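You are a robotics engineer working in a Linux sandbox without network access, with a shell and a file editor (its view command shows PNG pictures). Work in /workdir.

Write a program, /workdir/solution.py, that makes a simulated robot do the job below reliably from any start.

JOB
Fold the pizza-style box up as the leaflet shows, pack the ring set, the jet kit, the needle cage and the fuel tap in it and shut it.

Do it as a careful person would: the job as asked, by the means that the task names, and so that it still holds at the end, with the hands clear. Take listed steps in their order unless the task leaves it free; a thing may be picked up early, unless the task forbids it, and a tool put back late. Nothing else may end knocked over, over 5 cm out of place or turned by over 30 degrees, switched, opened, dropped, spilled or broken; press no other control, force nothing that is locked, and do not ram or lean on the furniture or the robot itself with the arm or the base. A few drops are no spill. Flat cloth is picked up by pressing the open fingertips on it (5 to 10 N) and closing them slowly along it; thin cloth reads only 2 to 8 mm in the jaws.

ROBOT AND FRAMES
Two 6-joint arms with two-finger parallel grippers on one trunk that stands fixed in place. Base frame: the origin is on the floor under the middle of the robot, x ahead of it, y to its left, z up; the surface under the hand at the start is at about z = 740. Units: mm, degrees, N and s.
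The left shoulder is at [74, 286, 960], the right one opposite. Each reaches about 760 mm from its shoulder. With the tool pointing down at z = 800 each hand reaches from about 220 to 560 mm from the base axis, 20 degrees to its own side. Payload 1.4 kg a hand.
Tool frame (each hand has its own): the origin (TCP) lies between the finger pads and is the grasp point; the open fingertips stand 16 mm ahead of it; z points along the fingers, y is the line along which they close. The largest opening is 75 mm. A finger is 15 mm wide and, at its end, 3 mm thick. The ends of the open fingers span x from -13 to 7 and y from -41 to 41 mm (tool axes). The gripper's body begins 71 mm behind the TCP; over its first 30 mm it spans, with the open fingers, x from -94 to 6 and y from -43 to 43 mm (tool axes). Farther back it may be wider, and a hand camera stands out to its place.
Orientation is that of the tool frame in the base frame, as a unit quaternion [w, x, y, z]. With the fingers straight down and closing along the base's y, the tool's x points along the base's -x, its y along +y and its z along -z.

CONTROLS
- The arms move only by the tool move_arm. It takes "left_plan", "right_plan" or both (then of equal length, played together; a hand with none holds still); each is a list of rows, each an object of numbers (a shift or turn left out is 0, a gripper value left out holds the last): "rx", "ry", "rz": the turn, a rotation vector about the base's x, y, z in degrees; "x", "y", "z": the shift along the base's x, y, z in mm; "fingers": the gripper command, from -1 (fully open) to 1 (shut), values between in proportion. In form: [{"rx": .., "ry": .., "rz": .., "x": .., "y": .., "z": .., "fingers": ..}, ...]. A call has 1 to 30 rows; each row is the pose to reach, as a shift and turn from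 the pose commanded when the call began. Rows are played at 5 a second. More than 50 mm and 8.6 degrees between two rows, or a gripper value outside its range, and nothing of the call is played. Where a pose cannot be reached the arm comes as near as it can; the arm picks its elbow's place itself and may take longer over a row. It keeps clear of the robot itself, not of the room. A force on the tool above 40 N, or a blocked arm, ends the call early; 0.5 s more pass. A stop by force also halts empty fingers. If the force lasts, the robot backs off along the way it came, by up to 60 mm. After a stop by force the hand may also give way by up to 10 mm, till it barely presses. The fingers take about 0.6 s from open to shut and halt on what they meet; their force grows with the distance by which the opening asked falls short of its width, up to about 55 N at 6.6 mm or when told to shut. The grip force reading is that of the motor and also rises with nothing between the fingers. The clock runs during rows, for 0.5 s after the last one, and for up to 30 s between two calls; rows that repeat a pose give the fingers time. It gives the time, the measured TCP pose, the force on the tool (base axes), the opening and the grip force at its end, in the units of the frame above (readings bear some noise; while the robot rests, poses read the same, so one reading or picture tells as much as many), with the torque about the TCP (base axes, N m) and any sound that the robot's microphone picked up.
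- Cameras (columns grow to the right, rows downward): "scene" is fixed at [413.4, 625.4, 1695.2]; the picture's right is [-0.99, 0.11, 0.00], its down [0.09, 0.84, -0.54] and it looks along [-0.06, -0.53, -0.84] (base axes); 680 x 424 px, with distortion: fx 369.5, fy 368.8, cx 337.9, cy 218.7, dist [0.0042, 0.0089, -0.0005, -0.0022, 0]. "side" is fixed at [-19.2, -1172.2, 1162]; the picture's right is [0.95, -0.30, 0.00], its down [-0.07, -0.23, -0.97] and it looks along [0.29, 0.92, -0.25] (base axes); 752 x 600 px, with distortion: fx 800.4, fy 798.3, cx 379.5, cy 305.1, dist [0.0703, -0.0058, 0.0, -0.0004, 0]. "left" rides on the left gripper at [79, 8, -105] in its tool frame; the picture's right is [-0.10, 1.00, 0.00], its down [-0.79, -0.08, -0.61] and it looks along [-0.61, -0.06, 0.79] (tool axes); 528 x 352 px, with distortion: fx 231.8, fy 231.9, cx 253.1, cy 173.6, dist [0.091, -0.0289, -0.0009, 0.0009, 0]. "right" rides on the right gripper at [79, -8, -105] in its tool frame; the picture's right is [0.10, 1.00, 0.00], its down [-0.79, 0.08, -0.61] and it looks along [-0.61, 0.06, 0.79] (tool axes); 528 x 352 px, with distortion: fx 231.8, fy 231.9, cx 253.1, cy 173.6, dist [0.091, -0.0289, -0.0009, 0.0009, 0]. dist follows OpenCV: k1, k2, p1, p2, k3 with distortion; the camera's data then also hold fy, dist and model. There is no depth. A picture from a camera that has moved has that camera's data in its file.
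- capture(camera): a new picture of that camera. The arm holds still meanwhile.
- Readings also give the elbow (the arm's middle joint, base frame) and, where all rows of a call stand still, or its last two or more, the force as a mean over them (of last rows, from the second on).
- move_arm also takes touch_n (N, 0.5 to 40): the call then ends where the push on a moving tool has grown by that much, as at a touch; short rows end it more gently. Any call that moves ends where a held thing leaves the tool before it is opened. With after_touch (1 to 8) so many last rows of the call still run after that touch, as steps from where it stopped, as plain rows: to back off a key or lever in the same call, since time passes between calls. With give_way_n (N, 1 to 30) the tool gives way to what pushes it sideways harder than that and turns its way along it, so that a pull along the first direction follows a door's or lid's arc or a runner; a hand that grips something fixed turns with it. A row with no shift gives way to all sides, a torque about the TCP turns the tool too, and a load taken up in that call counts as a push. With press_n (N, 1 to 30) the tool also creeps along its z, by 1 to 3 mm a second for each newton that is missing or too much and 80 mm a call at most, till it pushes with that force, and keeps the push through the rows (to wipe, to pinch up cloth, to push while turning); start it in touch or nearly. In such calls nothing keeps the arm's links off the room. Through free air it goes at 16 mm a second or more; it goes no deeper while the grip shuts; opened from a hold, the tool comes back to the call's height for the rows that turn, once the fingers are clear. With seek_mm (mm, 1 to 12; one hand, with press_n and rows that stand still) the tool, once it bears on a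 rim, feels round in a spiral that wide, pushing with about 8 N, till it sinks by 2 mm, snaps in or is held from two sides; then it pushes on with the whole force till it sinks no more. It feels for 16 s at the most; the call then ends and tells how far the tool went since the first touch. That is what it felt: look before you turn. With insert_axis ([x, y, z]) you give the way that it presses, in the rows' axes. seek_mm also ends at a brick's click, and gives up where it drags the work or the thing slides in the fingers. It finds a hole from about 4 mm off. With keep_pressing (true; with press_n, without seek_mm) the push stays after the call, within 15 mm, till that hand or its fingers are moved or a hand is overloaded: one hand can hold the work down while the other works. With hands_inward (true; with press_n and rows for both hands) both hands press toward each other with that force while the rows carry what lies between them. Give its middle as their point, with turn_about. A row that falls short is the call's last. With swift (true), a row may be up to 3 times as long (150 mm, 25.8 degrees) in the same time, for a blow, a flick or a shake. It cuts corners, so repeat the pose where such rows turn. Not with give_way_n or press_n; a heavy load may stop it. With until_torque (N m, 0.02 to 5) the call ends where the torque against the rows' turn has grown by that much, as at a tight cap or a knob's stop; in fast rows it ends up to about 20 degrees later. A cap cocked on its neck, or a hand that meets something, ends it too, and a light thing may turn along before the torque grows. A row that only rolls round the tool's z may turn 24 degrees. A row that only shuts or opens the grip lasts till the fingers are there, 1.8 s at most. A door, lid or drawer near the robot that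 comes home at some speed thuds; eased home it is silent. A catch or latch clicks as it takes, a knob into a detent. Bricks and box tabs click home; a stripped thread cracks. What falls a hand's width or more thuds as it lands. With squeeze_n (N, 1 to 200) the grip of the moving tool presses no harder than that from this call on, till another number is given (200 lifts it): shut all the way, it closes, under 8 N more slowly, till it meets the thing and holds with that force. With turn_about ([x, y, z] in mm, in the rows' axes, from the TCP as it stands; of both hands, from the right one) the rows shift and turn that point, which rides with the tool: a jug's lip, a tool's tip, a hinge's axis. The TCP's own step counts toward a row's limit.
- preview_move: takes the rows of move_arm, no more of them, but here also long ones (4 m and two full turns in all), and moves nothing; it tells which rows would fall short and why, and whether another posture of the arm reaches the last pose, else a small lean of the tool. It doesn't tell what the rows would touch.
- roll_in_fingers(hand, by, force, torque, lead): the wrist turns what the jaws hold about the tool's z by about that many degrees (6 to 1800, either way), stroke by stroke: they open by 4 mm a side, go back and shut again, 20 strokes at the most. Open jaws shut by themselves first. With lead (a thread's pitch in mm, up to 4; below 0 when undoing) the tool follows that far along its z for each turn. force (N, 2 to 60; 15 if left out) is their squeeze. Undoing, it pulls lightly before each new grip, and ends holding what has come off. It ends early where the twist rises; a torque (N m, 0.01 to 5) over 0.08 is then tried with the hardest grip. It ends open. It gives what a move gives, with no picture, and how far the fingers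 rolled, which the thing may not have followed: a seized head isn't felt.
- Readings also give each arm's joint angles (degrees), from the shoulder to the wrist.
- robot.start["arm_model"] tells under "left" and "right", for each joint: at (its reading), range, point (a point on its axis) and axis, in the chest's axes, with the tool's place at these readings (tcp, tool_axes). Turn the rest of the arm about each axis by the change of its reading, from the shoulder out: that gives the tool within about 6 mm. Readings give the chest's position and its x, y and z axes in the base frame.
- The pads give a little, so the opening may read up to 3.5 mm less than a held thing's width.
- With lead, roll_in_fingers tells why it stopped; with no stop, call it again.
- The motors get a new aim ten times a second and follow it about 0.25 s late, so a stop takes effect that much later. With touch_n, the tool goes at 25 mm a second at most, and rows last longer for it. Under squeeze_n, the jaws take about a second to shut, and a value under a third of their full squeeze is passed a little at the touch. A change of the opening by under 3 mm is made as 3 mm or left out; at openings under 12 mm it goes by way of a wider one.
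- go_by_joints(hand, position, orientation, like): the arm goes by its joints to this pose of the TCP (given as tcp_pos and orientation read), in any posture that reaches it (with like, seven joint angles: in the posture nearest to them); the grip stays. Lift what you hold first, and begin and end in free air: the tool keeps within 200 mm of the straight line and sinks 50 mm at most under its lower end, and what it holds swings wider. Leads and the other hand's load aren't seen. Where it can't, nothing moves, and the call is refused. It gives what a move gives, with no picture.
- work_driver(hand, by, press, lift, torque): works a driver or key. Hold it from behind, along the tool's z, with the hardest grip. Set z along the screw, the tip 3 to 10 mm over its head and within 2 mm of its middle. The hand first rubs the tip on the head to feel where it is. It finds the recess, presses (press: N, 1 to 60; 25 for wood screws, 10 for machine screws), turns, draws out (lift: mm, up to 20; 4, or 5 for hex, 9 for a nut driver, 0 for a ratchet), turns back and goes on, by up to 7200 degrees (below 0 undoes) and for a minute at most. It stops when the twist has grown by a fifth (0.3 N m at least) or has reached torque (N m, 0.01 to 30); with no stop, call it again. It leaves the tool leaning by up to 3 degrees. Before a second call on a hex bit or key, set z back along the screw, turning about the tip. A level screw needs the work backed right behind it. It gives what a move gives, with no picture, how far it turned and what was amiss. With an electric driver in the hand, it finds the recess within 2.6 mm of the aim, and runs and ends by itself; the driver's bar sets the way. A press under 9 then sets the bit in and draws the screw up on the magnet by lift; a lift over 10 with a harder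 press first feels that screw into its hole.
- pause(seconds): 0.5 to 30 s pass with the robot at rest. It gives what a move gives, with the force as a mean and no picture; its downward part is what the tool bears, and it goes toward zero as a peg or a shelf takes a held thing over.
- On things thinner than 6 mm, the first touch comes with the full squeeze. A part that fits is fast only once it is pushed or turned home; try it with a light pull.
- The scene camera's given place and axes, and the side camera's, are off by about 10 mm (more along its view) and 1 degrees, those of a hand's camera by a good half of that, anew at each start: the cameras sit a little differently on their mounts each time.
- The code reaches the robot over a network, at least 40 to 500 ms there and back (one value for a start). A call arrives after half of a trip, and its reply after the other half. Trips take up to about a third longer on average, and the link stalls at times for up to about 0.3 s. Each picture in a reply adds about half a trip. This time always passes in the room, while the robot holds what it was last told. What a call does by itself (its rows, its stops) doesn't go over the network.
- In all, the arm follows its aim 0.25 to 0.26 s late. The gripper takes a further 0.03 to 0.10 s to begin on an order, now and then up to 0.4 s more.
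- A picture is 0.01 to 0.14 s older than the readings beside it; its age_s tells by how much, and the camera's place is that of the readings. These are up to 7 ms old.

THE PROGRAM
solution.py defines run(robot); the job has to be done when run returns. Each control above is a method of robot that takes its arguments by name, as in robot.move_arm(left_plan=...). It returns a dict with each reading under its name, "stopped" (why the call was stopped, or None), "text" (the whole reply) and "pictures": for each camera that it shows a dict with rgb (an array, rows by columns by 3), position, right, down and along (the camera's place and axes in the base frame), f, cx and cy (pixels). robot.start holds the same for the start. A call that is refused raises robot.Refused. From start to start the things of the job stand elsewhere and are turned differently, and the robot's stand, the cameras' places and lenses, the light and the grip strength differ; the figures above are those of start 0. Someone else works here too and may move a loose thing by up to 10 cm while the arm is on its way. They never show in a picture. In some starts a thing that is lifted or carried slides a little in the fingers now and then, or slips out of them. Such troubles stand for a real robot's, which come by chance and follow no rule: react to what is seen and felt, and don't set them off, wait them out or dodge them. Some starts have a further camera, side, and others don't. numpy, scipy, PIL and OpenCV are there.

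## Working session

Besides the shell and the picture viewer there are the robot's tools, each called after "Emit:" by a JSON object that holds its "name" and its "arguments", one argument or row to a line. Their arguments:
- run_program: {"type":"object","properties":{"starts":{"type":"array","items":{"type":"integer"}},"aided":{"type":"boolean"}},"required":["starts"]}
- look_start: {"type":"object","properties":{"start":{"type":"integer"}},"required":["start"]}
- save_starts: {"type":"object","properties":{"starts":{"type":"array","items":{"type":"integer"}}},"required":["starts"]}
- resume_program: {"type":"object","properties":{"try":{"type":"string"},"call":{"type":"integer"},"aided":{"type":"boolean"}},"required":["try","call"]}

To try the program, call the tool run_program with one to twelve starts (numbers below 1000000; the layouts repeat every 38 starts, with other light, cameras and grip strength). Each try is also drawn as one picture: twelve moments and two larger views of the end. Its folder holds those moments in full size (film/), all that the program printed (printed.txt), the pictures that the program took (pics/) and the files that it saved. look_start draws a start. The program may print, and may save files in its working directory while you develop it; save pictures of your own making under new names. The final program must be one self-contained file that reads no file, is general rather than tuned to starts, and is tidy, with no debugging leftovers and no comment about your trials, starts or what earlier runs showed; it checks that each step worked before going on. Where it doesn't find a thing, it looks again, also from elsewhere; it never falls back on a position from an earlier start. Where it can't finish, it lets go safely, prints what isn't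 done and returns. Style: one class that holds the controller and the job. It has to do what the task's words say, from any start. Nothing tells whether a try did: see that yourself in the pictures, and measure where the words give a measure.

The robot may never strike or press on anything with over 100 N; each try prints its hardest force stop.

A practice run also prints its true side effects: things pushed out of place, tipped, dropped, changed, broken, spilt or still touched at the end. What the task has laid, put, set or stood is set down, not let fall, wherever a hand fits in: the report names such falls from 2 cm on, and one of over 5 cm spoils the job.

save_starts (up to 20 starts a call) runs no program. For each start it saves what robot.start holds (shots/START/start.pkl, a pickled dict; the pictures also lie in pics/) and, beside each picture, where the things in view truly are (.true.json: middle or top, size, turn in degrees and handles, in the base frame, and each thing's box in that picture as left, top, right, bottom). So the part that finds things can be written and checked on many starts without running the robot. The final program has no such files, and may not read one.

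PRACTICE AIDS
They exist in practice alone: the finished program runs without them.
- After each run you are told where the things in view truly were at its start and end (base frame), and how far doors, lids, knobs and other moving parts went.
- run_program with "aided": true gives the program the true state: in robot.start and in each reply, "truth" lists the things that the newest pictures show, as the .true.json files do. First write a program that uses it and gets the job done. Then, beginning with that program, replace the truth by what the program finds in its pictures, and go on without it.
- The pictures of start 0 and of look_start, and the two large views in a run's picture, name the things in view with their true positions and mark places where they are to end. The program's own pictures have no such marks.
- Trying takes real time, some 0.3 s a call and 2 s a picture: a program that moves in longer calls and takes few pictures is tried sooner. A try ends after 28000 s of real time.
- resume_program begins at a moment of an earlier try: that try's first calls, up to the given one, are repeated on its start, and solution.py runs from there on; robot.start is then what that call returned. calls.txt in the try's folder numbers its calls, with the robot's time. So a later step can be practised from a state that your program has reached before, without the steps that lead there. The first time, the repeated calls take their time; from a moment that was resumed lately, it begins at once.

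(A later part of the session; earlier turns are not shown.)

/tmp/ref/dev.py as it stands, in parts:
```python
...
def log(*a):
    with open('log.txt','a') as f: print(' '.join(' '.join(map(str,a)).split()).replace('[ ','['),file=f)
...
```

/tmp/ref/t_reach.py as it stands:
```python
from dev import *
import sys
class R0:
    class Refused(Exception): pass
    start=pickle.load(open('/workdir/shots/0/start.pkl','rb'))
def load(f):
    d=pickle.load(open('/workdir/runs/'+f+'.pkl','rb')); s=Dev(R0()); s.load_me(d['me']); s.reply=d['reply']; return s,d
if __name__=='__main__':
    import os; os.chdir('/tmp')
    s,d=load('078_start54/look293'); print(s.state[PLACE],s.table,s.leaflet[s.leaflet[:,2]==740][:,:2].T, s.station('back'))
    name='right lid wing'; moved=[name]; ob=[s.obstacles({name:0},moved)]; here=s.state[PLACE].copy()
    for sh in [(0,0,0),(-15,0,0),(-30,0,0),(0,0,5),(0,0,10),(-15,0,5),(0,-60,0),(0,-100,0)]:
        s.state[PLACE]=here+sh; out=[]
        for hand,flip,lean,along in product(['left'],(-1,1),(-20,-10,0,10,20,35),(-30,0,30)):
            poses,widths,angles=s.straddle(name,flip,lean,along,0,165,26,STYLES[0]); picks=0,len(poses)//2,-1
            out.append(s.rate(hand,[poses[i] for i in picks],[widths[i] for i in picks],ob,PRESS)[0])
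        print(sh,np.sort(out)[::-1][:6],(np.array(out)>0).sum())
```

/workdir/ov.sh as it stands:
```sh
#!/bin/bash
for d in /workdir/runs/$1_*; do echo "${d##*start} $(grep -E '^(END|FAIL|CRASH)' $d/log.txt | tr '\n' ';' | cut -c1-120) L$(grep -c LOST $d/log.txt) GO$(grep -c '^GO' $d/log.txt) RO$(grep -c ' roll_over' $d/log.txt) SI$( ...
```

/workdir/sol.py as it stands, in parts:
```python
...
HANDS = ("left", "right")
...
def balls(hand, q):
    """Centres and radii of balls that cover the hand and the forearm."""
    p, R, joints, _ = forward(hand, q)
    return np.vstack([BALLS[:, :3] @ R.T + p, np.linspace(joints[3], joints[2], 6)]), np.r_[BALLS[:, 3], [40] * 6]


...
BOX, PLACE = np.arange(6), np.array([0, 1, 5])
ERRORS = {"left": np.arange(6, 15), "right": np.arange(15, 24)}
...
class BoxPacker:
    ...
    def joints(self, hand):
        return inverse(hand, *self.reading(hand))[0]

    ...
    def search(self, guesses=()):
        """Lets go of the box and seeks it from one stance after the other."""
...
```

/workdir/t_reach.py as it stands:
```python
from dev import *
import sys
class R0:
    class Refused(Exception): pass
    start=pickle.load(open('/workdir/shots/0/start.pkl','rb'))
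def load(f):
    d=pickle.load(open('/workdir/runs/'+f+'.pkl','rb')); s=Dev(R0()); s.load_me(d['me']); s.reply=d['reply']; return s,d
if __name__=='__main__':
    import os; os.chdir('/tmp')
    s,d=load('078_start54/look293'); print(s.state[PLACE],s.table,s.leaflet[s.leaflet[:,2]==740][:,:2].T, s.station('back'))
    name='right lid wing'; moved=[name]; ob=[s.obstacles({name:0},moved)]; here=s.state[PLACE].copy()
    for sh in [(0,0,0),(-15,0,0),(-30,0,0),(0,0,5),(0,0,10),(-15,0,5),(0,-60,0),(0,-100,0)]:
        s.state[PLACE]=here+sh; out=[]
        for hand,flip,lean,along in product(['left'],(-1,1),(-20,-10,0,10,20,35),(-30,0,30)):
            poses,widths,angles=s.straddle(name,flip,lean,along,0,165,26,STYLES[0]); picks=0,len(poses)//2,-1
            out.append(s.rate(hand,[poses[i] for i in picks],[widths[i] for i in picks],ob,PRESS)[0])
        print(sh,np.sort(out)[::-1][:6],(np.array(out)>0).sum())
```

```bash
cd /workdir; ./ov.sh 085 | cut -c1-230; grep -n "MARK turn_back_ears" runs/085_start205/log.txt | cut -c1-200; sed -n '/MARK fold_front/,$p' runs/085_start205/log.txt | sed -E 's/ a\[[^]]*\]//; s/\[.stopped in row ([0-9]+) \((right|left) hand\): (.{12}).*/STOP \1 \3/; s/ [0-9]+s / /' | cut -c1-170 | tail -n +30 | head -90
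```

```text
200 END ok; L0 GO20 RO11 SI22 SH2 WT=89 BW=90 LID=92 FL=88 
201 END ok; L1 GO20 RO11 SI16 SH2 WT=88 BW=87 LID=93 FL=87 
202 END ok; L0 GO21 RO9 SI16 SH2 WT=90 BW=90 LID=92 FL=89 
203 END ok; L0 GO21 RO11 SI16 SH2 WT=89 BW=89 LID=93 FL=87 
204 END ok; L0 GO19 RO11 SI14 SH2 WT=90 BW=87 LID=93 FL=87 
205 FAIL fold_wings find the box;FAIL search find the box;END FAIL fold_wings; L21 GO16 RO19 SI10 SH0 WT=87 FL=81 
206 END ok; L1 GO21 RO13 SI18 SH2 WT=89 BW=90 LID=92 FL=88 
207 END ok; L0 GO20 RO9 SI25 SH2 WT=89 BW=90 LID=92 FL=89 
208 END ok; L0 GO20 RO11 SI16 SH2 WT=88 BW=87 LID=92 FL=88 
209 END ok; L0 GO19 RO13 SI19 SH3 WT=88 BW=87 LID=92 FL=87 
210 END ok; L1 GO19 RO35 SI16 SH4 WT=88 BW=87 LID=91 FL=88 
211 END ok; L0 GO24 RO13 SI20 SH2 WT=89 BW=87 LID=92 FL=88 
369:MARK turn_back_ears call 350 794s 20:39:44 [416. 74. -11.] LS=89 RS=89 LFE=90 RFE=90 LBE=92 RBE=90 FW=89 WT=87 IW=92
301 look l 0.71 d [17. -3. 2.] boxerr [-34. 3. 1.] | t3
choose reach the right back ear 1 20.4 (-1, 12, np.float64(188.0))
302 travel l:[67 87 75] e[18 -6 -10] F[-12 6 -2] w34/0 D22 | t2
303 look l 0.76 d [-6. 5. -0.] boxerr [-31. 0. 0.] | t2
304 turn_ear l:[56 92 48] e[7 0 -2] F[-1 1 2] w34/0 D17 | t2
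306 turn_ear l:[35 78 37] e[-59 27 -13] F[3 6 1] w10/33 D75 | 434 66 15 RS=89 RBE=143 IW=91
307 turn_ear l:[45 81 49] e[-5 2 -2] F[-13 4 -2] w2/28 D5 | 451 56 3 t3 RBE=103
308 turn_ear l:[65 77 99] e[20 -4 -5] F[-4 2 -5] w26/0 D26 | t3 RBE=84
309 look l 0.80 d [0. -3. -4.] boxerr [-28. 4. 1.] | t3
choose reach the right back ear 1 17.7 (-1, 12, np.float64(194.0))
310 travel l:[42 96 86] e[-7 3 1] F[11 -3 0] w34/0 D16 | t3
311 look l 0.72 d [2. 1. 2.] boxerr [-27. 2. 1.] | t3
312 turn_ear l:[44 95 39] e[-5 2 -12] F[-3 2 -2] w34/0 D5 | t3
314 turn_ear l:[34 81 31] e[-63 30 -19] F[3 4 6] w11/33 D78 | 434 75 19 RS=92 RBE=149
315 turn_ear l:[44 78 47] e[-7 1 -4] F[-14 4 -1] w2/29 D5 | 454 59 3 t4 RS=89 RBE=106 WT=88
316 turn_ear l:[62 74 95] e[18 -4 -7] F[-7 2 -6] w26/0 D26 | t4 RBE=87
317 look l 0.76 d [-2. -4. -2.] boxerr [-29. 1. 2.] | t4
choose reach the right back ear 1 18.9 (-1, 12, np.float64(200.0))
318 travel l:[71 84 70] e[22 -7 -15] F[-15 7 -4] w34/0 D27 | t3
319 look l 0.71 d [-3. 4. -3.] boxerr [-28. 3. 1.] | t3
320 turn_ear l:[50 92 47] e[1 0 -3] F[-3 2 1] w34/0 D12 | t3
322 turn_ear l:[45 72 34] e[-56 19 -15] F[4 6 4] w12/34 D63 | 441 69 13 t1 RS=92 RBE=155
323 turn_ear l:[45 75 50] e[-7 -1 -1] F[-14 5 -1] w2/28 D6 | 455 57 4 t5 RS=89 RBE=109
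324 turn_ear l:[66 70 98] e[21 -5 -7] F[-4 1 -7] w26/0 D27 | t4 RBE=90
325 look l 0.77 d [0. -0. -1.] boxerr [-30. 5. 1.] | t4
choose move the box 122 39.4 left left side 0 1
326 let_go r:[-89 -57 57] e[3 -2 -1] F[6 3 -1] w2/26 D13 | 444 57 2 t1
328 let_go r:[-86 -53 100] e[6 1 2] F[0 1 -4] w32/0 D12 |
329 travel r:[-160 -453 189] e[3 -3 -1] F[3 -3 1] w32/0 D11 |
330 travel l:[-93 28 92] e[-6 4 2] F[5 -5 -1] w34/0 D13 |
331 look l 0.53 d [8. -9. 8.] boxerr [-15. 2. 1.] |
332 take_wall l:[-95 26 57] e[-8 2 2] F[-1 -2 3] w34/0 D13 |
334 slide l:[-105 59 56] e[-6 -3 0] F[1 -5 5] w2/32 D14 | 419 69 -11 t2
336 slide l:[-104 26 112] e[-9 -1 1] F[1 1 -3] w30/0 D16 |
337 look l 0.77 d [6. 3. 1.] boxerr [-15. -3. 1.] |
choose reach the left back ear 4 24.1 (-1, -12, np.float64(176.0)) right side
338 travel r:[83 -57 89] e[-4 1 -2] F[-8 -6 1] w32/0 D9 |
339 look r 0.49 d [-0. -3. -1.] boxerr [-13. 1. 2.] |
340 take_wall r:[86 -61 54] e[-1 -3 -2] F[-6 -6 1] w32/0 D9 |
342 hold_wall r:[88 -63 52] e[1 -3 -2] F[-1 1 8] w2/32 D54 | 422 70 -11
343 travel l:[-95 128 83] e[-8 2 -1] F[0 0 3] w34/0 D9 |
344 look l 0.65 d [-5. -8. 2.] boxerr [-11. 5. 1.] |
345 turn_ear l:[-95 128 51] e[-8 2 1] F[0 -1 4] w34/0 D9 |
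347 turn_ear l:[-85 46 51] e[1 -4 1] F[9 -4 -4] w3/33 D7 | 417 74 -12 LBE=167
348 turn_ear l:[-52 84 51] e[-2 0 0] F[1 0 2] w2/29 D9 | LBE=97
349 turn_ear l:[-59 85 110] e[-7 1 3] F[1 1 -3] w26/0 D16 | t1 LBE=92
350 look l 0.68 d [4. 0. -2.] boxerr [-8. 3. 1.] | t1
MARK turn_back_ears call 350 20:39:44 [416. 74. -11.] LS=89 RS=89 LFE=90 RFE=90 LBE=92 RBE=90 FW=89 WT=87 IW=92
choose move the box 181 39.9 left left side 0 1
351 let_go r:[88 -67 55] e[0 0 1] F[-2 -2 -3] w2/32 D25 | 419 72 -11
353 let_go r:[91 -65 96] e[3 2 2] F[-1 0 -3] w32/0 D17 | 422 72 -11
354 travel r:[-19 -491 193] e[0 -2 3] F[4 -1 1] w32/0 D8 |
355 travel l:[-99 24 90] e[-12 0 0] F[1 0 2] w34/0 D8 |
356 look l 0.67 d [-3. 4. 0.] boxerr [-10. 1. 1.] |
357 take_wall l:[-95 24 56] e[-9 -1 1] F[0 0 3] w34/0 D12 |
359 slide l:[-110 48 56] e[-8 -4 1] F[0 -1 4] w2/32 D13 | 408 109 -5
361 slide l:[-103 23 113] e[-8 -2 2] F[0 0 -4] w30/0 D14 |
362 look l 0.79 d [7. 1. -1.] boxerr [-9. -0. 1.] |
choose reach the lid flap 14 17.3 left -1 0 0 40
363 travel l:[-9 333 33] e[-10 4 -1] F[-2 0 2] w60/0 D13 |
364 look l 0.69 d [12. -14. 5.] boxerr [-17. 7. 3.] |
365 fold_flat l:[-10 328 11] e[-10 1 -7] F[3 9 16] w52/6 D60 | 408 111 -5
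366 fold_flat l:[-12 306 20] e[-13 -2 -13] F[2 8 20] w38/7 D90 | 412 102 -3 FL=44
367 ease_off l:[-8 323 54] e[-9 5 3] F[-8 -4 2] w74/0 D11 | FL=20
368 look l 0.77 d [7. 4. -0.] boxerr [-21. 11. 2.] |
369 travel l:[-9 419 80] e[-8 7 1] F[-1 -1 2] w74/0 D13 |
370 look l 0.54 d [-8. 0. 1.] boxerr [-20. 11. 1.] |
GO lid flap 19
choose reach the lid flap 16 19.7 left -1 0 35 40
371 travel l:[30 318 48] e[-5 -1 -1] F[1 0 3] w74/0 D12 |
372 look l 0.78 d [1. 1. 1.] boxerr [-20. 10. 1.] |
373 fold_flat l:[26 318 14] e[-10 0 -6] F[6 3 15] w65/4 D44 |
374 fold_flat l:[26 285 17] e[-10 2 -9] F[-2 3 23] w25/0 D84 | FL=117
375 ease_off l:[27 302 74] e[-9 4 2] F[-7 -3 0] w75/0 D11 | FL=62
376 look l 0.71 d [3. -1. -0.] boxerr [-22. 10. 2.] |
GO lid flap 63
choose reach the lid flap 16 20.0 left -1 0 35 40
377 fold_flat l:[24 262 16] e[-12 -3 -10] F[5 -5 19] w24/0 D73 | FL=150
378 ease_off l:[27 303 78] e[-8 6 3] F[-8 -4 0] w75/0 D12 | FL=81
379 look l 0.74 d [0. -3. -1.] boxerr [-22. 9. 2.] |
GO lid flap 82
choose reach the left lid wing 26 17.3 left 1 0 0 40
380 travel l:[-108 242 33] e[-9 4 -1] F[0 1 3] w61/0 D9 |
381 look l 0.57 d [2. 1. 1.] boxerr [-20. 9. 2.] |
382 fold_flat l:[-122 227 4] e[-25 -10 -15] F[-2 -1 2] w50/0 D15 | 161 141 -171 t147 ['heard: thud']
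383 fold_flat l:[-79 226 -2] e[-1 -11 -35] F[-9 -1 13] w0/32 D66 | 197 139 -164 t135
384 ease_off l:[-97 241 52] e[-9 3 1] F[6 -2 -3] w75/0 D11 | 207 138 -157 t148
385 look l 0.14 LOST d [0. 0. 0.] boxerr [185. -26. 156.] | t148
386 travel l:[-172 104 268] e[-9 2 3] F[0 1 -3] w75/0 D11 | t148
387 travel r:[-152 -380 257] e[-2 -2 -1] F[0 -1 -4] w32/0 D8 | t148
```

View /workdir/runs/085_start205/film.png

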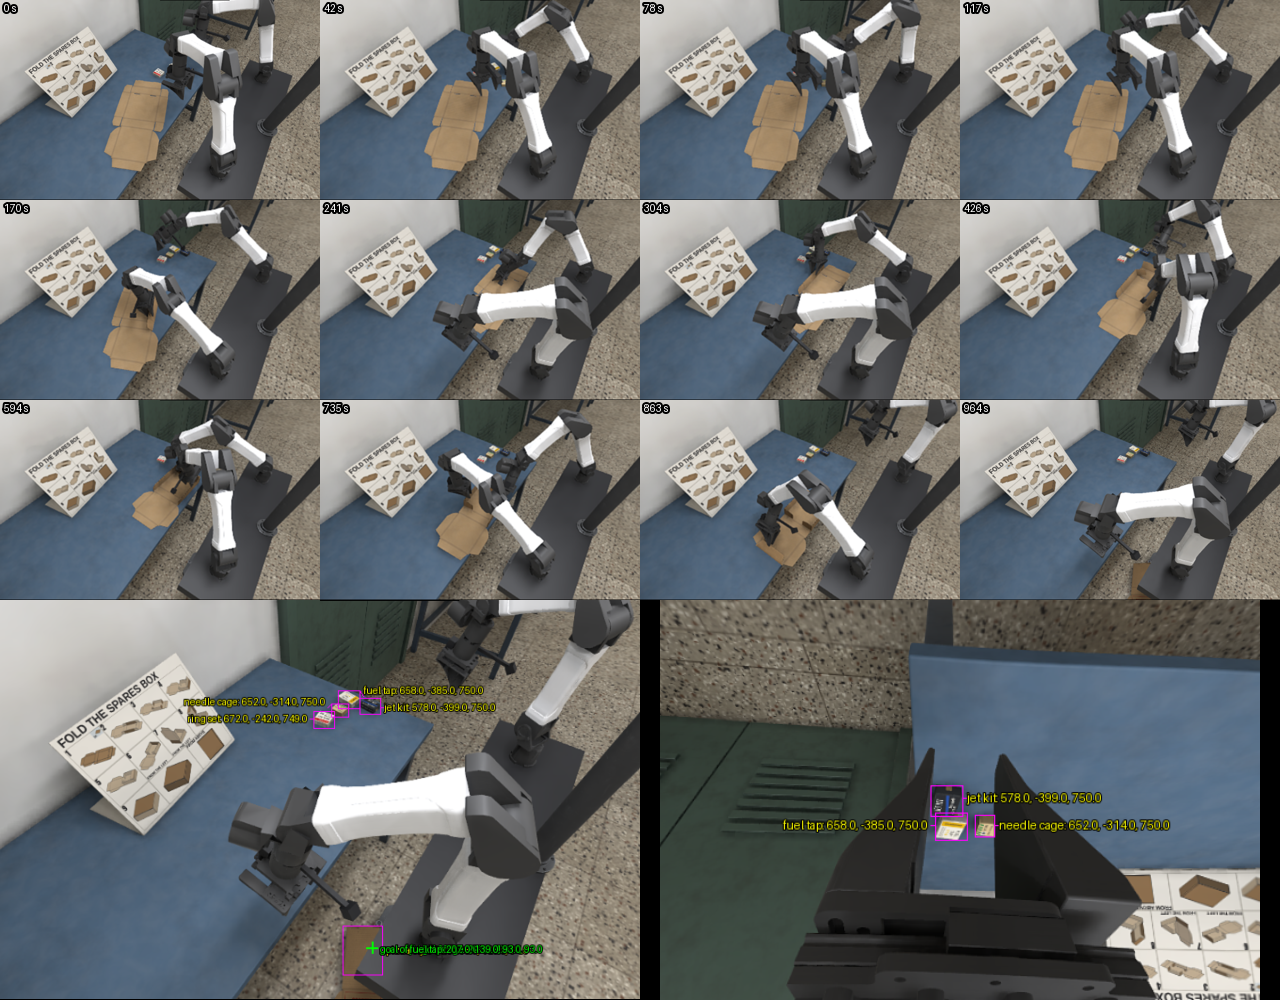

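```bash
cd /workdir; python3 - <<'E'
from t_reach import *
import glob
for f in sorted(glob.glob('runs/085_start205/*.pkl')):
    if 'look' in f: continue
    d,n,t,r=pickle.load(open(f,'rb')); print(f[18:],n,d['table'],d['state'][PLACE],d['state'][2:5],d['stations'],d['stage'],'L',d['state'][6:15],'R',d['state'][15:24])
print()
for lay in range(38):
    try: d=pickle.load(open(f'v/tab{lay}.pkl','rb')); print(lay,d['table'],int(d['leaflet'][:,0].min(initial=999)),end=' | ')
    except Exception as e: print(lay,'-',end=' | ')
E
grep -E "MARK|boxerr" runs/085_start205/log.txt | cut -c1-110 | awk 'NR%3==0' | head -40; ls -d runs/*_start{15,53,91,129}
```

```text
clear_way.pkl 60 [ 325. -440.] [527.6 161.5  26.4] [740.   0.   0.] {} None L [-1.2 -0.2  2.   3.5  0.8  2.9  0.9 -0.6 -0.1] R [ 1.8 -0.1  0.6  1.   1.1  0.2 -0.6  0.5  0. ]
fold_front.pkl 270 [ 325. -440.] [ 441.4 -107.    -1.6] [740.  -0.   0.] {} front L [-0.8  1.   0.8  4.4 -0.1  2.5  1.2 -0.4  0.4] R [ 0.8 -1.1  1.3  2.   1.7 -1.7 -0.9  0.4 -0.5]
fold_sides.pkl 122 [ 325. -440.] [ 377.9 -106.2   -5.5] [740.  -0.   0.] {} front L [-1.1  0.6  1.   5.6  0.2  2.4  1.2 -0.3 -0.5] R [ 1.2  0.6 -1.1  2.2  1.7  0.6 -1.   0.2  0.2]
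retire.pkl 419 [ 325. -440.] [392.  111.9  -1. ] [740.   0.   0.] {} back L [-1.7  0.3  0.2  5.6 -1.3  3.2  1.2 -0.2  1. ] R [ 1.3 -0.9  1.8  1.6  1.7 -0.5 -0.8  0.2 -0.4]
survey.pkl 6 [ 325. -440.] [527.6 161.5  26.4] [740.   0.   0.] {} None L [-1.2 -0.2  2.   3.5  0.8  2.9  0.9 -0.6 -0.1] R [ 1.8 -0.1  0.6  1.   1.1  0.2 -0.6  0.5  0. ]
turn_back_ears.pkl 350 [ 325. -440.] [408.4  77.2 -10.5] [740.   0.   0.] {} left back ear L [-1.8  2.1 -1.1  4.7 -0.   2.3  1.1 -0.2  1. ] R [ 0.7 -0.9  1.7  1.7  1.6 -0.8 -0.8  0.1 -0.4]
turn_front_ears.pkl 151 [ 325. -440.] [ 416.  -106.2   -1.5] [740.  -0.   0.] {} front L [-1.1  0.7  0.9  5.7  0.2  2.4  1.2 -0.5 -0.5] R [ 1.   0.6 -0.6  1.6  1.1  0.7 -0.9  0.4  0.4]

0 [ 200. -545.] 610 | 1 [ 280. -505.] 685 | 2 [ 285. -505.] 665 | 3 [ 245. -495.] 730 | 4 [ 180. -495.] 590 | 5 [ 180. -400.] 590 | 6 [ 205. -445.] 655 | 7 [ 195. -550.] 565 | 8 [ 185. -450.] 580 | 9 [ 255. -365.] 480 | 10 [ 185. -390.] 600 | 11 [ 245. -450.] 645 | 12 [ 195. -500.] 580 | 13 [ 200. -540.] 510 | 14 - | 15 [ 330. -445.] 795 | 16 - | 17 - | 18 [ 200. -500.] 560 | 19 - | 20 [ 290. -500.] 595 | 21 - | 22 - | 23 - | 24 [ 195. -455.] 560 | 25 - | 26 - | 27 - | 28 - | 29 - | 30 [ 200. -345.] 475 | 31 - | 32 - | 33 - | 34 - | 35 - | 36 - | 37 - | 62 look l 0.79 d [1. -2. 1.] boxerr [-19. 9. 2.] |
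72 look l 0.78 d [0. -1. 1.] boxerr [-24. 9. 2.] |
81 look l 0.68 d [3. -1. -1.] boxerr [-22. 6. 1.] |
89 look l 0.85 d [0. -1. 1.] boxerr [-23. 7. 1.] |
100 look l 0.81 d [-7. 2. -4.] boxerr [-18. -0. 0.] |
109 look r 0.67 d [4. 2. 2.] boxerr [-12. 4. 1.] |
119 look r 0.71 d [23. 3. 2.] boxerr [-6. 7. 0.] |
124 look r 0.46 d [4. 0. 0.] boxerr [-4. 5. 1.] |
140 look r 0.78 d [2. 0. -2.] boxerr [-8. 5. 1.] |
MARK turn_front_ears call 151 366s 20:26:04 [423. -114. -2.] LS=75 RS=74 LFE=75 RFE=75
162 look r 0.76 d [1. -7. 0.] boxerr [-4. 7. -0.] WT~7(1) IW~21(29) |
183 look r 0.40 LOST d [0. 0. 0.] boxerr [-35. 1. 0.] IW~34(29) |
190 look l 0.77 d [10. 14. -1.] boxerr [-26. 2. 0.] LFE~87(75) IW~34(29) |
197 look r 0.42 d [-34. -6. 1.] boxerr [-7. 6. 1.] IW~35(29) |
210 look l 0.65 d [2. -1. 1.] boxerr [-19. 0. 1.] IW~35(29) |
222 look r 0.53 d [-14. -4. -2.] boxerr [-23. 5. 2.] LS~65(75) LFE~88(75) IW~35(29) |
224 look l 0.63 d [-15. 4. -4.] boxerr [-22. 0. 0.] LFE~83(75) |
MARK fold_front call 270 607s 20:33:18 [460. -109. -4.] LS=89 RS=89 LFE=90 RFE=90 FW=89 WT=90 IW=89
282 look r 0.63 d [-5. -2. -2.] boxerr [-18. 1. 1.] |
295 look l 0.60 d [-17. 8. -7.] boxerr [-6. -1. 0.] | t1
309 look l 0.80 d [0. -3. -4.] boxerr [-28. 4. 1.] | t3
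319 look l 0.71 d [-3. 4. -3.] boxerr [-28. 3. 1.] | t3
337 look l 0.77 d [6. 3. 1.] boxerr [-15. -3. 1.] |
350 look l 0.68 d [4. 0. -2.] boxerr [-8. 3. 1.] | t1
362 look l 0.79 d [7. 1. -1.] boxerr [-9. -0. 1.] |
370 look l 0.54 d [-8. 0. 1.] boxerr [-20. 11. 1.] |
379 look l 0.74 d [0. -3. -1.] boxerr [-22. 9. 2.] |
389 look l 0.16 LOST d [0. 0. 0.] boxerr [185. -26. 156.] | t148
393 look r 0.00 LOST d [0. 0. 0.] boxerr [184. -26. 156.] | t148
401 look l 0.13 LOST d [0. 0. 0.] boxerr [184. -26. 155.] | t148
405 look r 0.02 LOST d [0. 0. 0.] boxerr [184. -26. 155.] | t148
413 look l 0.07 LOST d [0. 0. 0.] boxerr [184. -26. 155.] | t148
417 look r 0.00 LOST d [0. 0. 0.] boxerr [184. -26. 155.] | t148
runs/062_start53
runs/063_start15
runs/077_start91ls: cannot access 'runs/*_start129': No such file or directory
```

```bash
cd /workdir; grep -E " travel l:" runs/085_start205/log.txt | sed -E 's/ [0-9]+s travel//; s/ w[0-9].*//' | tr '\n' ';' | cut -c1-2600; echo; grep -E "reach|short|stopped|allow" runs/085_start205/log.txt | grep -v choose | cut -c1-260; sed -n '/MARK fold_front/,$p' runs/085_start205/log.txt | sed -E 's/ a\[[^]]*\]//; s/ [0-9]+s / /' | cut -c1-130 | head -31 | tail -22
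```

```text
61 l:[-110 32 33] e[-2 2 -2] a[0 0 0] F[-2 -1 2];71 l:[-96 57 58] e[0 0 -1] a[0 0 0] F[-1 -1 2];77 l:[-78 58 71] e[2 -2 1] a[-1 -1 0] F[0 1 2];82 l:[-72 30 73] e[0 3 -1] a[0 0 0] F[0 1 2];93 l:[-100 22 86] e[-1 -2 -3] a[0 0 0] F[4 -7 -2];101 l:[-118 516 189] e[0 2 -1] a[0 1 0] F[5 3 2];131 l:[-50 116 34] e[-6 1 -1] a[1 1 0] F[0 0 2];142 l:[42 120 34] e[-5 3 -2] a[1 1 0] F[-1 -1 1];164 l:[-48 23 30] e[-4 3 -5] a[1 0 0] F[-2 3 2];177 l:[-100 57 89] e[1 0 0] a[0 0 0] F[4 -6 -2];187 l:[-171 311 262] e[-4 0 1] a[0 0 0] F[3 -2 1];191 l:[-99 58 88] e[-2 0 -2] a[0 0 0] F[1 0 3];201 l:[-99 49 89] e[-2 -1 0] a[0 0 0] F[-5 9 0];209 l:[-101 57 89] e[-1 -1 -1] a[0 0 0] F[2 -7 -1];219 l:[-190 325 258] e[-2 0 -1] a[0 0 0] F[5 -3 1];223 l:[-102 57 88] e[-3 -1 -1] a[0 0 0] F[0 0 3];272 l:[-88 48 91] e[-1 -1 0] a[0 0 0] F[-6 11 -1];280 l:[-99 347 192] e[-5 1 2] a[0 1 -1] F[5 1 2];286 l:[84 126 79] e[-2 0 -6] a[1 0 -1] F[-8 4 1];294 l:[86 82 74] e[37 -11 -11] a[-3 -9 0] F[-18 8 -3];302 l:[67 87 75] e[18 -6 -10] a[-1 -4 0] F[-12 6 -2];310 l:[42 96 86] e[-7 3 1] a[1 2 0] F[11 -3 0];318 l:[71 84 70] e[22 -7 -15] a[-2 -5 0] F[-15 7 -4];330 l:[-93 28 92] e[-6 4 2] a[3 -1 0] F[5 -5 -1];343 l:[-95 128 83] e[-8 2 -1] a[-2 0 0] F[0 0 3];355 l:[-99 24 90] e[-12 0 0] a[2 0 0] F[1 0 2];363 l:[-9 333 33] e[-10 4 -1] a[0 2 0] F[-2 0 2];369 l:[-9 419 80] e[-8 7 1] a[1 2 0] F[-1 -1 2];371 l:[30 318 48] e[-5 -1 -1] a[0 2 0] F[1 0 3];380 l:[-108 242 33] e[-9 4 -1] a[3 -1 0] F[0 1 3];386 l:[-172 104 268] e[-9 2 3] a[0 2 0] F[0 1 -3];390 l:[-17 27 213] e[-7 4 -1] a[2 2 0] F[-8 5 -3];394 l:[-94 217 226] e[-6 3 1] a[-1 2 0] F[6 0 3];398 l:[-220 79 249] e[-9 3 4] a[1 2 0] F[4 -2 2];402 l:[-171 106 266] e[-8 4 1] a[1 2 0] F[-4 1 -4];406 l:[-17 24 214] e[-7 1 0] a[1 2 0] F[-8 5 -3];410 l:[-93 221 226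] e[-6 6 2] a[0 2 0] F[6 1 2];414 l:[-221 80 247] e[-10 4 2] a[0 2 0] F[5 -2 2];418 l:[-107 287 191] e[-10 1 1] a[0 3 1] F[0 -1 4];

12 23s carry r:[-233 -355 57] e[1 1 1] a[0 0 0] F[-1 0 -1] w0/0 D0 | jet [464 -242 750 -70 0] ['stopped in row 5 (right hand): the held thing left the tool; the commanded pose is now the measured one']
37 74s set_down r:[-122 -536 23] e[-1 -1 -1] a[0 0 0] F[-10 7 2] w56/0 D0 | fuel[658 -385 750 -9 0] ['stopped in row 3 (right hand): the force on the tool passed its limit at 40 N (the readings are from after the stop); the commande']
84 183s fold_flat l:[-45 24 32] e[1 1 -1] a[0 0 0] F[8 -6 3] w48/1 D0 | 545 155 25 LS=114 ['stopped in row 22 (left hand): the arm was blocked (hand on something outside); the commanded pose is now the measured one']
87 193s fold_flat l:[-50 27 28] e[1 1 -1] a[0 0 0] F[6 -5 1] w48/0 D0 | LS=110 ['stopped in row 22 (left hand): the arm was blocked (hand on something outside); the commanded pose is now the measured one']
99 221s slide l:[-90 22 109] e[1 1 -1] a[0 0 0] F[-1 0 -3] w30/0 D16 | LS=75 ['left hand out of reach, approached as far as the arm can: row 4 (row 4: the arm would meet the other arm; short by 6.0 mm and 0.0 ']
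105 240s fold_flat r:[60 -6 14] e[0 -1 -1] a[0 0 0] F[2 -2 5] w0/0 D0 | 431 -116 0 RS=16 ['stopped in row 11 (right hand): the arm was blocked (hand on something outside); the commanded pose is now the measured one']
113 261s fold_flat r:[77 -32 30] e[0 -1 -1] a[0 0 0] F[0 -1 1] w47/1 D0 | 413 -114 -3 RS=54 ['stopped in row 9 (right hand): the arm was blocked; the commanded pose is now the measured one']
117 274s fold_flat r:[55 -30 21] e[1 -1 1] a[0 0 0] F[0 0 4] w10/1 D0 | 397 -111 -5 RS=122 ['stopped in row 14 (right hand): the arm was blocked; the commanded pose is now the measured one']
120 287s fold_flat r:[40 -60 26] e[1 -1 1] a[0 0 0] F[1 -1 4] w26/2 D0 | 385 -113 -5 RS=133 ['stopped in row 28 (right hand): the arm was blocked (hand on something outside); the commanded pose is now the measured one']
247 568s roll_over r:[-48 -79 55] e[0 1 0] a[0 0 0] F[0 0 -2] w40/0 D0 | RS=83 RFE=90 WT=12 IW=113 ['stopped in row 1 (right hand): the force on the tool passed its limit at 40 N (the readings are from after the stop); the commande']
248 571s roll_over r:[-52 -87 50] e[1 -1 0] a[0 0 0] F[0 -1 2] w25/4 D0 | 453 -115 -3 RS=85 WT=25 IW=116 ['stopped in row 9 (right hand): the held thing left the tool; the commanded pose is now the measured one']
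251 576s seat_front r:[-42 -88 39] e[1 -1 0] a[0 0 0] F[0 -1 -1] w16/6 D0 | ['stopped in row 1 (right hand): the held thing left the tool; the commanded pose is now the measured one']
254 581s bear r:[-44 -90 36] e[1 -1 0] a[0 0 0] F[0 0 2] w12/9 D0 | WT=51 ['stopped in row 3 (right hand): the held thing left the tool; the commanded pose is now the measured one']
choose reach the right back ear 2 16.5 (-1, 12, np.float64(176.0)) left side
280 travel l:[-99 347 192] e[-5 1 2] F[5 1 2] w30/0 D4 |
281 travel r:[-91 -55 89] e[-4 2 -2] F[-5 -4 1] w34/0 D10 |
282 look r 0.63 d [-5. -2. -2.] boxerr [-18. 1. 1.] |
283 take_wall r:[-82 -56 60] e[4 2 4] F[-2 -3 1] w34/0 D7 |
285 hold_wall r:[-83 -58 57] e[0 -2 -1] F[-3 -1 9] w2/32 D44 | 439 59 2
286 travel l:[84 126 79] e[-2 0 -6] F[-8 4 1] w34/0 D7 |
287 look l 0.63 d [-8. -2. 1.] boxerr [-17. 4. 1.] |
288 turn_ear l:[88 126 50] e[1 -1 0] F[0 -1 4] w34/0 D15 |
290 turn_ear l:[60 64 46] e[-26 14 -5] F[8 2 0] w6/33 D37 | 437 67 8 RBE=150
291 turn_ear l:[52 83 48] e[2 -1 -3] F[-13 5 0] w2/29 D7 | 445 61 3 t1 RBE=96
292 turn_ear l:[55 84 110] e[3 1 7] F[8 -4 1] w26/0 D5 | t1 RBE=83
293 look l 0.72 d [-4. -3. -2.] boxerr [-20. 5. 1.] | t1
choose reach the right back ear 1 19.1 (-1, 12, np.float64(182.0))
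294 travel l:[86 82 74] e[37 -11 -11] F[-18 8 -3] w34/0 D35 | t1
295 look l 0.60 d [-17. 8. -7.] boxerr [-6. -1. 0.] | t1
296 turn_ear l:[48 94 50] e[-2 1 -1] F[-14 7 -1] w34/0 D8 | t1
298 turn_ear l:[56 75 45] e[-34 25 -5] F[7 1 2] w10/33 D50 | 449 62 7 RBE=145 WT=89
299 turn_ear l:[50 83 53] e[0 1 2] F[-12 5 1] w2/26 D10 | 452 57 3 t3 RS=92 RBE=100
300 turn_ear l:[45 88 115] e[-5 5 6] F[11 -5 1] w26/0 D12 | t3 RBE=84
301 look l 0.71 d [17. -3. 2.] boxerr [-34. 3. 1.] | t3
choose reach the right back ear 1 20.4 (-1, 12, np.float64(188.0))
```

```bash
cd /workdir; python3 - <<'E'
import re,glob,numpy as np
np.set_printoptions(precision=1,suppress=True,linewidth=200)
for d in sorted(glob.glob('runs/08[45]_*')):
    out=[]
    for h in 'lr':
        E=[[float(x) for x in m.group(1).split()] for l in open(d+'/log.txt') for m in [re.search(r' travel %s:\[[^]]*\] e\[([^]]*)\]'%h,l)] if m]
        E=np.array(E)
        if len(E)<6: continue
        M=np.array([np.median(E[i:i+5],0) for i in range(len(E)-4)]); n=np.linalg.norm(M,axis=1)
        big=[l.split()[0]+':'+m.group(1) for l in open(d+'/log.txt') for m in [re.search(r' travel %s:\[[^]]*\] e\[([^]]*)\]'%h,l)] if m and np.linalg.norm([float(x) for x in m.group(1).split()])>16]
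        out.append(f'{h} n{len(E)} bias med {np.median(n):.1f} max {n.max():.1f} big{big}')
    print(d[5:],*out)
E
sed -n '/MARK turn_front_ears/,/MARK fold_front/p' runs/085_start210/log.txt | grep -E "roll_over|seat_front|look|choose|heard" | sed -E 's/ a\[[^]]*\]//; s/\[.stopped in row ([0-9]+) \((right|left) hand\): (.{12}).*/STOP \1 \3/; s/ [0-9]+s / /' | cut -c1-120 | tail -n +12 | head -75
```

```text
084_start123 l n36 bias med 2.2 max 6.2 big[] r n38 bias med 2.3 max 5.9 big[]
084_start130 r n22 bias med 2.3 max 3.7 big[]
084_start70 l n28 bias med 1.9 max 3.6 big[] r n28 bias med 2.2 max 3.2 big[]
084_start79 l n28 bias med 2.0 max 6.7 big[] r n37 bias med 2.0 max 5.8 big[]
084_start83 l n28 bias med 2.0 max 3.0 big[] r n23 bias med 2.2 max 3.7 big[]
084_start84 l n27 bias med 2.2 max 3.7 big[] r n29 bias med 1.7 max 3.7 big[]
084_start87 l n29 bias med 2.2 max 3.6 big[] r n28 bias med 3.2 max 5.1 big[]
084_start88 l n33 bias med 2.2 max 5.1 big[] r n30 bias med 2.2 max 3.5 big[]
084_start89 l n25 bias med 2.2 max 5.9 big[] r n35 bias med 1.7 max 5.0 big[]
084_start93 l n27 bias med 2.2 max 5.1 big[] r n47 bias med 1.7 max 6.6 big[]
084_start96 l n30 bias med 1.7 max 4.5 big[] r n31 bias med 3.0 max 4.9 big[]
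084_start97 l n40 bias med 2.2 max 7.7 big[] r n45 bias med 2.8 max 5.9 big[]
085_start200 l n27 bias med 1.4 max 6.2 big[] r n34 bias med 2.3 max 6.7 big[]
085_start201 l n34 bias med 1.4 max 4.2 big[] r n29 bias med 2.2 max 3.7 big[]
085_start202 l n26 bias med 1.7 max 3.7 big[] r n29 bias med 2.8 max 3.7 big[]
085_start203 l n29 bias med 2.4 max 5.1 big[] r n29 bias med 3.0 max 5.2 big[]
085_start204 l n24 bias med 2.1 max 5.1 big['277:6 9 -12'] r n25 bias med 2.0 max 3.0 big[]
085_start205 l n39 bias med 6.3 max 21.4 big['294:37 -11 -11', '302:18 -6 -10', '318:22 -7 -15'] r n35 bias med 2.4 max 5.7 big[]
085_start206 l n28 bias med 2.6 max 5.9 big[] r n28 bias med 2.2 max 4.1 big[]
085_start207 l n29 bias med 1.0 max 4.1 big[] r n31 bias med 2.2 max 6.4 big[]
085_start208 l n26 bias med 1.7 max 5.1 big[] r n28 bias med 2.2 max 3.2 big[]
085_start209 l n28 bias med 1.4 max 5.4 big[] r n31 bias med 2.4 max 4.4 big[]
085_start210 l n29 bias med 1.7 max 7.5 big[] r n34 bias med 3.0 max 4.2 big[]
085_start211 l n35 bias med 2.0 max 3.3 big[] r n30 bias med 1.7 max 5.0 big[]
169 roll_over r:[-59 -151 70] e[-4 3 -1] F[5 -4 -3] w44/0 D10 | FW=52
170 roll_over r:[-62 -103 68] e[-9 7 -2] F[4 -4 -2] w44/0 D12 | RFE=88 FW=86 WT=3 IW=43
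171 roll_over r:[-57 -93 67] e[-9 6 -3] F[-2 -2 -2] w44/0 D19 | RFE=96 FW=90 WT=5 IW=48
172 roll_over r:[-53 -87 67] e[-6 7 2] F[4 -3 2] w41/2 D14 | RS=72 RFE=99 WT=7 IW=60
173 roll_over r:[-53 -71 76] e[2 11 38] F[-2 -2 28] w25/0 D54 | RS=74 LFE=90 RFE=104 WT=11 IW=70
174 roll_over r:[-54 -89 69] e[2 0 6] F[-6 2 3] w40/0 D7 | RFE=90 FW=88 WT=8 IW=63
175 roll_over r:[-52 -72 71] e[3 10 33] F[-1 -1 27] w27/7 D49 | RS=79 RFE=95 FW=91 IW=87
176 roll_over r:[-54 -90 67] e[1 -2 4] F[-5 2 3] w40/0 D5 | RS=76 RFE=88 FW=85 IW=72
177 roll_over r:[-53 -71 71] e[3 11 34] F[-3 -2 27] w26/8 D49 | RS=79 RFE=98 FW=91 IW=87
178 roll_over r:[-54 -90 66] e[2 -1 3] F[-4 2 3] w40/0 D4 | RS=77 RFE=88 FW=86 IW=73
179 roll_over r:[-52 -71 71] e[3 11 33] F[-3 -2 27] w27/7 D51 | RS=80 RFE=97 FW=91 IW=89
180 roll_over r:[-54 -90 66] e[2 -2 3] F[-6 1 3] w40/0 D4 | RS=76 RFE=88 FW=85 IW=75
181 roll_over r:[-52 -71 70] e[3 11 33] F[-3 -2 28] w26/10 D53 | RS=80 RFE=97 FW=91 IW=89
182 roll_over r:[-54 -90 65] e[2 -2 2] F[-5 1 3] w40/0 D3 | RS=76 RFE=88 FW=85 IW=75
183 roll_over r:[-53 -71 69] e[2 11 31] F[-3 -2 28] w27/10 D53 | RS=80 RFE=97 FW=91 IW=89
184 roll_over r:[-54 -90 65] e[2 -2 2] F[-4 1 2] w40/0 D3 | RS=76 RFE=88 FW=85 IW=77
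185 roll_over r:[-53 -71 67] e[2 11 29] F[-3 -2 28] w27/6 D53 | RS=80 RFE=96 FW=91 IW=90
186 roll_over r:[-54 -91 65] e[1 -3 2] F[-5 3 3] w40/0 D4 | RS=76 RFE=85 FW=75 IW=85
187 roll_over r:[-53 -70 67] e[2 12 30] F[-1 -2 30] w29/17 D56 | RS=81 RFE=106 FW=91 IW=89
188 roll_over r:[-54 -92 64] e[1 -4 1] F[-6 3 3] w40/0 D3 | RS=77 RFE=87 FW=80 IW=84
189 roll_over r:[-54 -71 66] e[1 11 28] F[-3 -4 31] w29/18 D57 | RS=80 RFE=102 FW=91 IW=89
190 roll_over r:[-54 -92 64] e[1 -3 1] F[-5 2 3] w40/0 D3 | RS=76 RFE=87 FW=81 IW=81
191 roll_over r:[-54 -71 67] e[2 11 29] F[-3 -2 31] w28/18 D59 | RS=80 RFE=101 FW=91 IW=89
192 roll_over r:[-54 -92 64] e[1 -4 1] F[-5 2 3] w40/0 D3 | RS=76 RFE=87 FW=81 IW=82
195 look r 0.65 d [0. -10. 2.] boxerr [4. 14. 2.] WT~8(3) |
choose reach the front wall with both hands 18 40.0 [1 0 56]
197 look r 0.59 d [0. -2. -1.] boxerr [5. 15. 2.] WT~9(3) |
198 roll_over r:[-60 -140 68] e[-5 3 2] F[3 -3 -1] w44/0 D9 | RS=72 RFE=76 FW=56 IW=61
199 roll_over r:[-59 -106 67] e[-7 4 -1] F[5 -4 -3] w44/0 D11 | RS=70 RFE=86 FW=80 IW=65
200 roll_over r:[-57 -95 66] e[-8 2 -3] F[3 -8 -3] w44/1 D11 | RFE=98 FW=90 IW=59
201 roll_over r:[-56 -93 67] e[-9 -2 1] F[3 -7 4] w40/1 D13 | RS=72 RFE=102 WT=7 IW=65
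202 roll_over r:[-57 -79 76] e[-2 3 38] F[-2 -3 31] w24/0 D53 | RS=74 RFE=105 WT=10 IW=72
203 roll_over r:[-57 -91 64] e[-1 -3 0] F[-4 1 3] w40/0 D4 | RS=76 RFE=100 WT=7 IW=77
204 roll_over r:[-55 -81 73] e[0 2 35] F[-3 -4 29] w26/5 D49 | RS=79 RFE=103 WT=11 IW=84
205 roll_over r:[-56 -91 64] e[-1 -3 1] F[-5 0 3] w40/0 D4 | RS=78 RFE=89 WT=7 IW=78
206 roll_over r:[-54 -81 69] e[1 1 31] F[-3 -2 27] w26/7 D45 | RS=80 RFE=91 WT=9 IW=97
207 roll_over r:[-56 -95 61] e[0 -7 -2] F[-6 1 2] w40/2 D6 | RFE=87 FW=79 IW=92
208 roll_over r:[-54 -83 57] e[1 -1 0] F[0 0 1] w22/34 D0 | RS=84 RFE=90 FW=90 WT=21 IW=115 STOP 10 the held thi
211 seat_front r:[-48 -86 40] e[6 1 -4] F[-8 -1 1] w16/6 D3 | 377 -58 10 RS=87 WT=42 IW=124
212 seat_front r:[-49 -87 40] e[1 -1 0] F[0 0 0] w16/5 D0 | STOP 3 the held thi
229 bear r:[-55 -88 28] e[-2 -1 -7] F[0 -1 30] w11/0 D71 | 377 -56 9 WT=91 IW=89 ['heard: click, click']
232 seat_front r:[-54 -87 35] e[0 0 1] F[1 -1 -3] w30/0 D14 |
235 look r 0.60 d [-5. 3. 0.] boxerr [4. 11. 3.] WT~88(92) IW~91(87) |
```

```bash
cd /workdir; python3 - <<'E'
from t_reach import *
import os; os.chdir('/tmp')
for n in (287,293,295,301,303,311,319):
    s,d=load(f'085_start205/look{n}')
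    for lab,Q in (('aim',s.aim),('read',{h:s.joints(h) for h in HANDS})):
        for err in (0,1):
            B={h:balls(h,Q[h]+err*s.state[ERRORS[h]][:6]) for h in HANDS}
            G=cdist(B['left'][0],B['right'][0])-B['left'][1][:,None]-B['right'][1]; i,j=np.unravel_index(G.argmin(),G.shape)
            print(n,lab,err,round(G.min()),(int(i),int(j)),end=' | ')
    print(s.joints('left'), (s.joints('left')-s.aim['left']), s.state[PLACE])
print(s.leaflet[:,0].min(), s.joints('right'))
import cv2
ims=[pickle.load(open(f'/workdir/runs/085_start205/look{n}.pkl','rb'))['pic']['rgb'][...,::-1] for n in (287,295,303,311)]
cv2.imwrite('/workdir/v/m.png',np.vstack([np.hstack(ims[:2]),np.hstack(ims[2:])]))
E
```

```text
287 aim 0 87 (3, 3) | 287 aim 1 97 (3, 3) | 287 read 0 83 (3, 3) | 287 read 1 94 (3, 3) | [ 24.3  55.   62.4  62.3 101.2 -65.8] [ 0.5 -0.   1.8 -1.5  0.5 -0.2] [416.2  60.7   3.5]
293 aim 0 69 (5, 3) | 293 aim 1 81 (5, 3) | 293 read 0 73 (5, 3) | 293 read 1 86 (5, 3) | [16.5 59.2 45.7 74.8 84.7 22.1] [-0.2 -0.8 -0.4  0.2 -0.3 -0.3] [422.2  63.2   2.7]
295 aim 0 86 (5, 3) | 295 aim 1 98 (5, 3) | 295 read 0 87 (5, 3) | 295 read 1 96 (5, 3) | [17.  68.4 34.6 72.5 87.6 10.7] [ -0.1  -0.9   1.5 -10.4   0.2  -0.2] [425.3  65.8   3.9]
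301 aim 0 73 (5, 3) | 301 aim 1 82 (5, 3) | 301 read 0 79 (5, 3) | 301 read 1 88 (5, 3) | [15.6 58.5 43.8 75.  84.  25.7] [-0.2  0.1 -1.4  3.  -0.  -0.1] [439.3  60.1   3.3]
303 aim 0 80 (5, 3) | 303 aim 1 89 (5, 3) | 303 read 0 79 (5, 3) | 303 read 1 87 (5, 3) | [17.9 66.7 37.5 74.7 88.1 11.9] [ 0.   1.1 -1.  -4.3  0.1 -0.1] [418.1  60.    3.8]
311 aim 0 81 (5, 3) | 311 aim 1 90 (5, 3) | 311 read 0 82 (5, 3) | 311 read 1 92 (5, 3) | [18.  60.7 46.2 74.  88.1 11.7] [ 0.2  0.1 -0.1  1.8  0.2  0. ] [423.4  59.6   3.8]
319 aim 0 81 (5, 3) | 319 aim 1 89 (5, 3) | 319 read 0 77 (5, 3) | 319 read 1 84 (5, 3) | [17.4 67.4 36.1 73.8 87.6 13.7] [-0.  -0.1  2.  -7.5 -0.  -0.1] [425.2  60.    4.8]Traceback (most recent call last):
  File "<stdin>", line 11, in <module>
    return umr_minimum(a, axis, None, out, keepdims, initial, where)
ValueError: zero-size array to reduction operation minimum which has no identity
```

View /workdir/v/m.png

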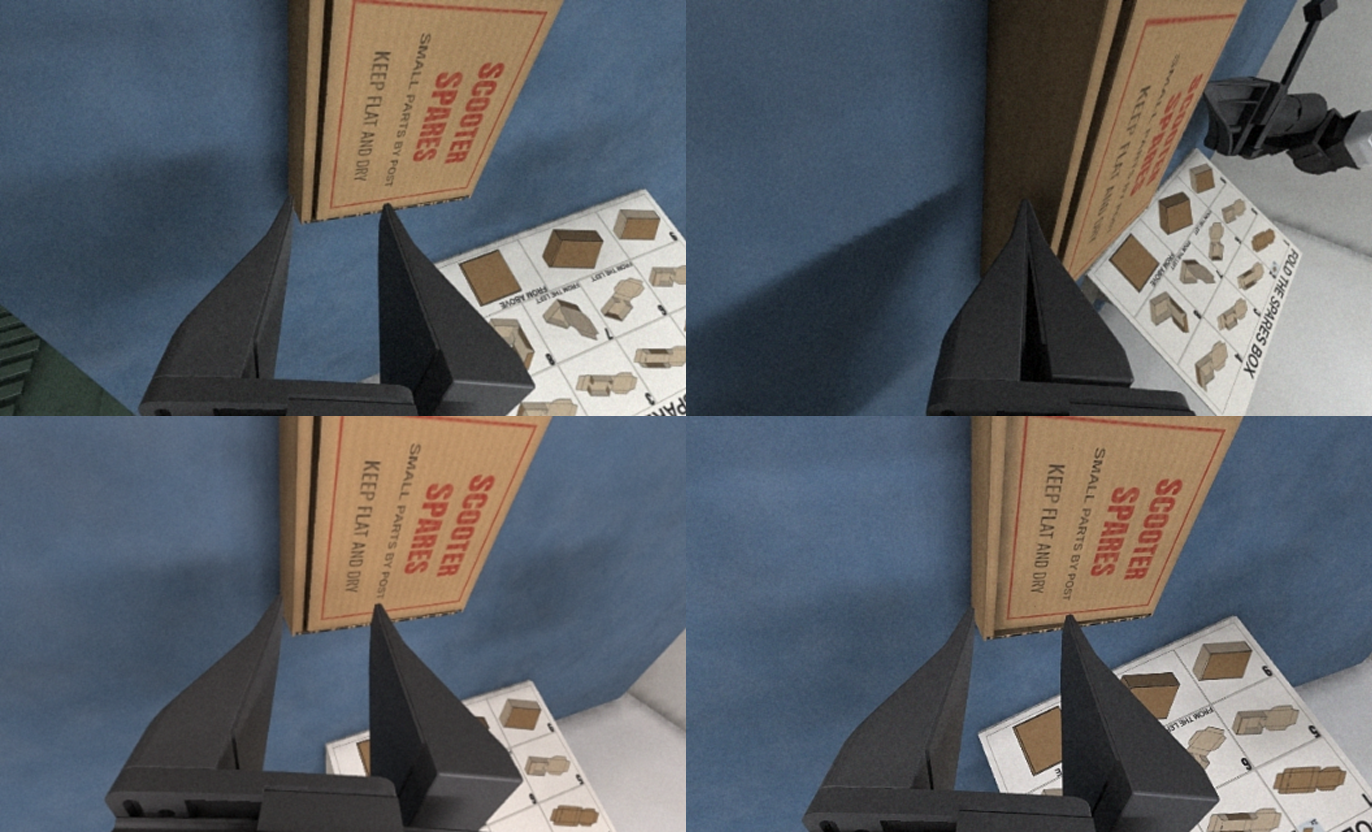

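```bash
cd /workdir; ls runs/085_start205/film/; python3 - <<'E'
import cv2,pickle,numpy as np,glob
ims=[pickle.load(open(f'/workdir/runs/085_start205/look{n}.pkl','rb'))['pic']['rgb'][...,::-1] for n in (295,303)]
f=[x for x in sorted(glob.glob('runs/085_start205/film/*'))]
im=cv2.imread(f[9]); print(f[9],im.shape)
im=cv2.resize(im[0:330,180:600],(1056,830))
cv2.imwrite('/workdir/v/m.png',np.vstack([np.hstack(ims),im[:620]]))
d=pickle.load(open(f'/workdir/runs/085_start205/look295.pkl','rb')); print({k:v for k,v in d['reply'].items() if 'joint' in k or 'torque' in k or 'force' in k or 'elbow' in k})
print([(j['range'],j['at']) for j in pickle.load(open('shots/15/start.pkl','rb'))['arm_model']['left']['joints']] if 0 else pickle.load(open('shots/15/start.pkl','rb'))['arm_model']['left'])
E
```

```text
00_0s.png
01_42s.png
02_78s.png
03_117s.png
04_170s.png
05_241s.png
06_304s.png
07_426s.png
08_594s.png
09_735s.png
10_863s.png
11_964s.png
runs/085_start205/film/09_735s.png (400, 640, 3)
{'left_force': [-18.4, 6.5, -2.5], 'left_mean force': [-16.02, 5.28, -3.19], 'left_torque': [-0.42, -1.12, 0.07], 'left_finger_force': 0.1, 'left_joint angles': [17.0, 68.2, 0.0, 35.1, 72.2, 87.6, 10.8], 'left_elbow': [314.0, 222.8, 1058.1], 'right_force': [-0.4, -0.5, 8.5], 'right_mean force': [-0.06, -0.75, 9.17], 'right_torque': [0.05, -0.09, 0.19], 'right_finger_force': 26.8, 'right_joint angles': [41.5, 31.5, 0.0, 110.2, 14.2, 66.5, -47.4], 'right_elbow': [178.2, -195.0, 1184.9], "left joints allow a turn about the tool's z of": [130.0, -110.0]}
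{'at': [31.19, 15.52, 0.0, 92.85, 71.08, 89.69, 30.63], 'range': [[-148.0, 173.0], [-88.0, 118.0], [0.0, 0.0], [2.0, 175.0], [-88.0, 88.0], [2.0, 178.0], [-118.0, 118.0]], 'point': [[60.0, 300.0, -40.9], [77.1, 289.6, 0.0], [77.1, 289.6, 0.0], [137.5, 253.0, 254.4], [352.6, 122.8, 234.1], [387.0, 102.0, 160.5], [353.4, 122.1, 124.8]], 'axis': [[0.0, 0.0, -1.0], [0.5179, 0.8555, 0.0], [0.0, 0.0, 0.0], [0.5179, 0.8555, 0.0], [0.5179, 0.8555, 0.0], [0.8554, -0.5179, 0.0096], [-0.0053, 0.0096, 0.9999]], 'slides': [False, False, False, False, False, False, False], 'tcp': [310.1, 121.3, -6.4], 'tool_axes': [[-0.9999, 0.0098, -0.0054], [0.0098, 0.9999, -0.0096], [0.0053, -0.0096, -0.9999]]}
```

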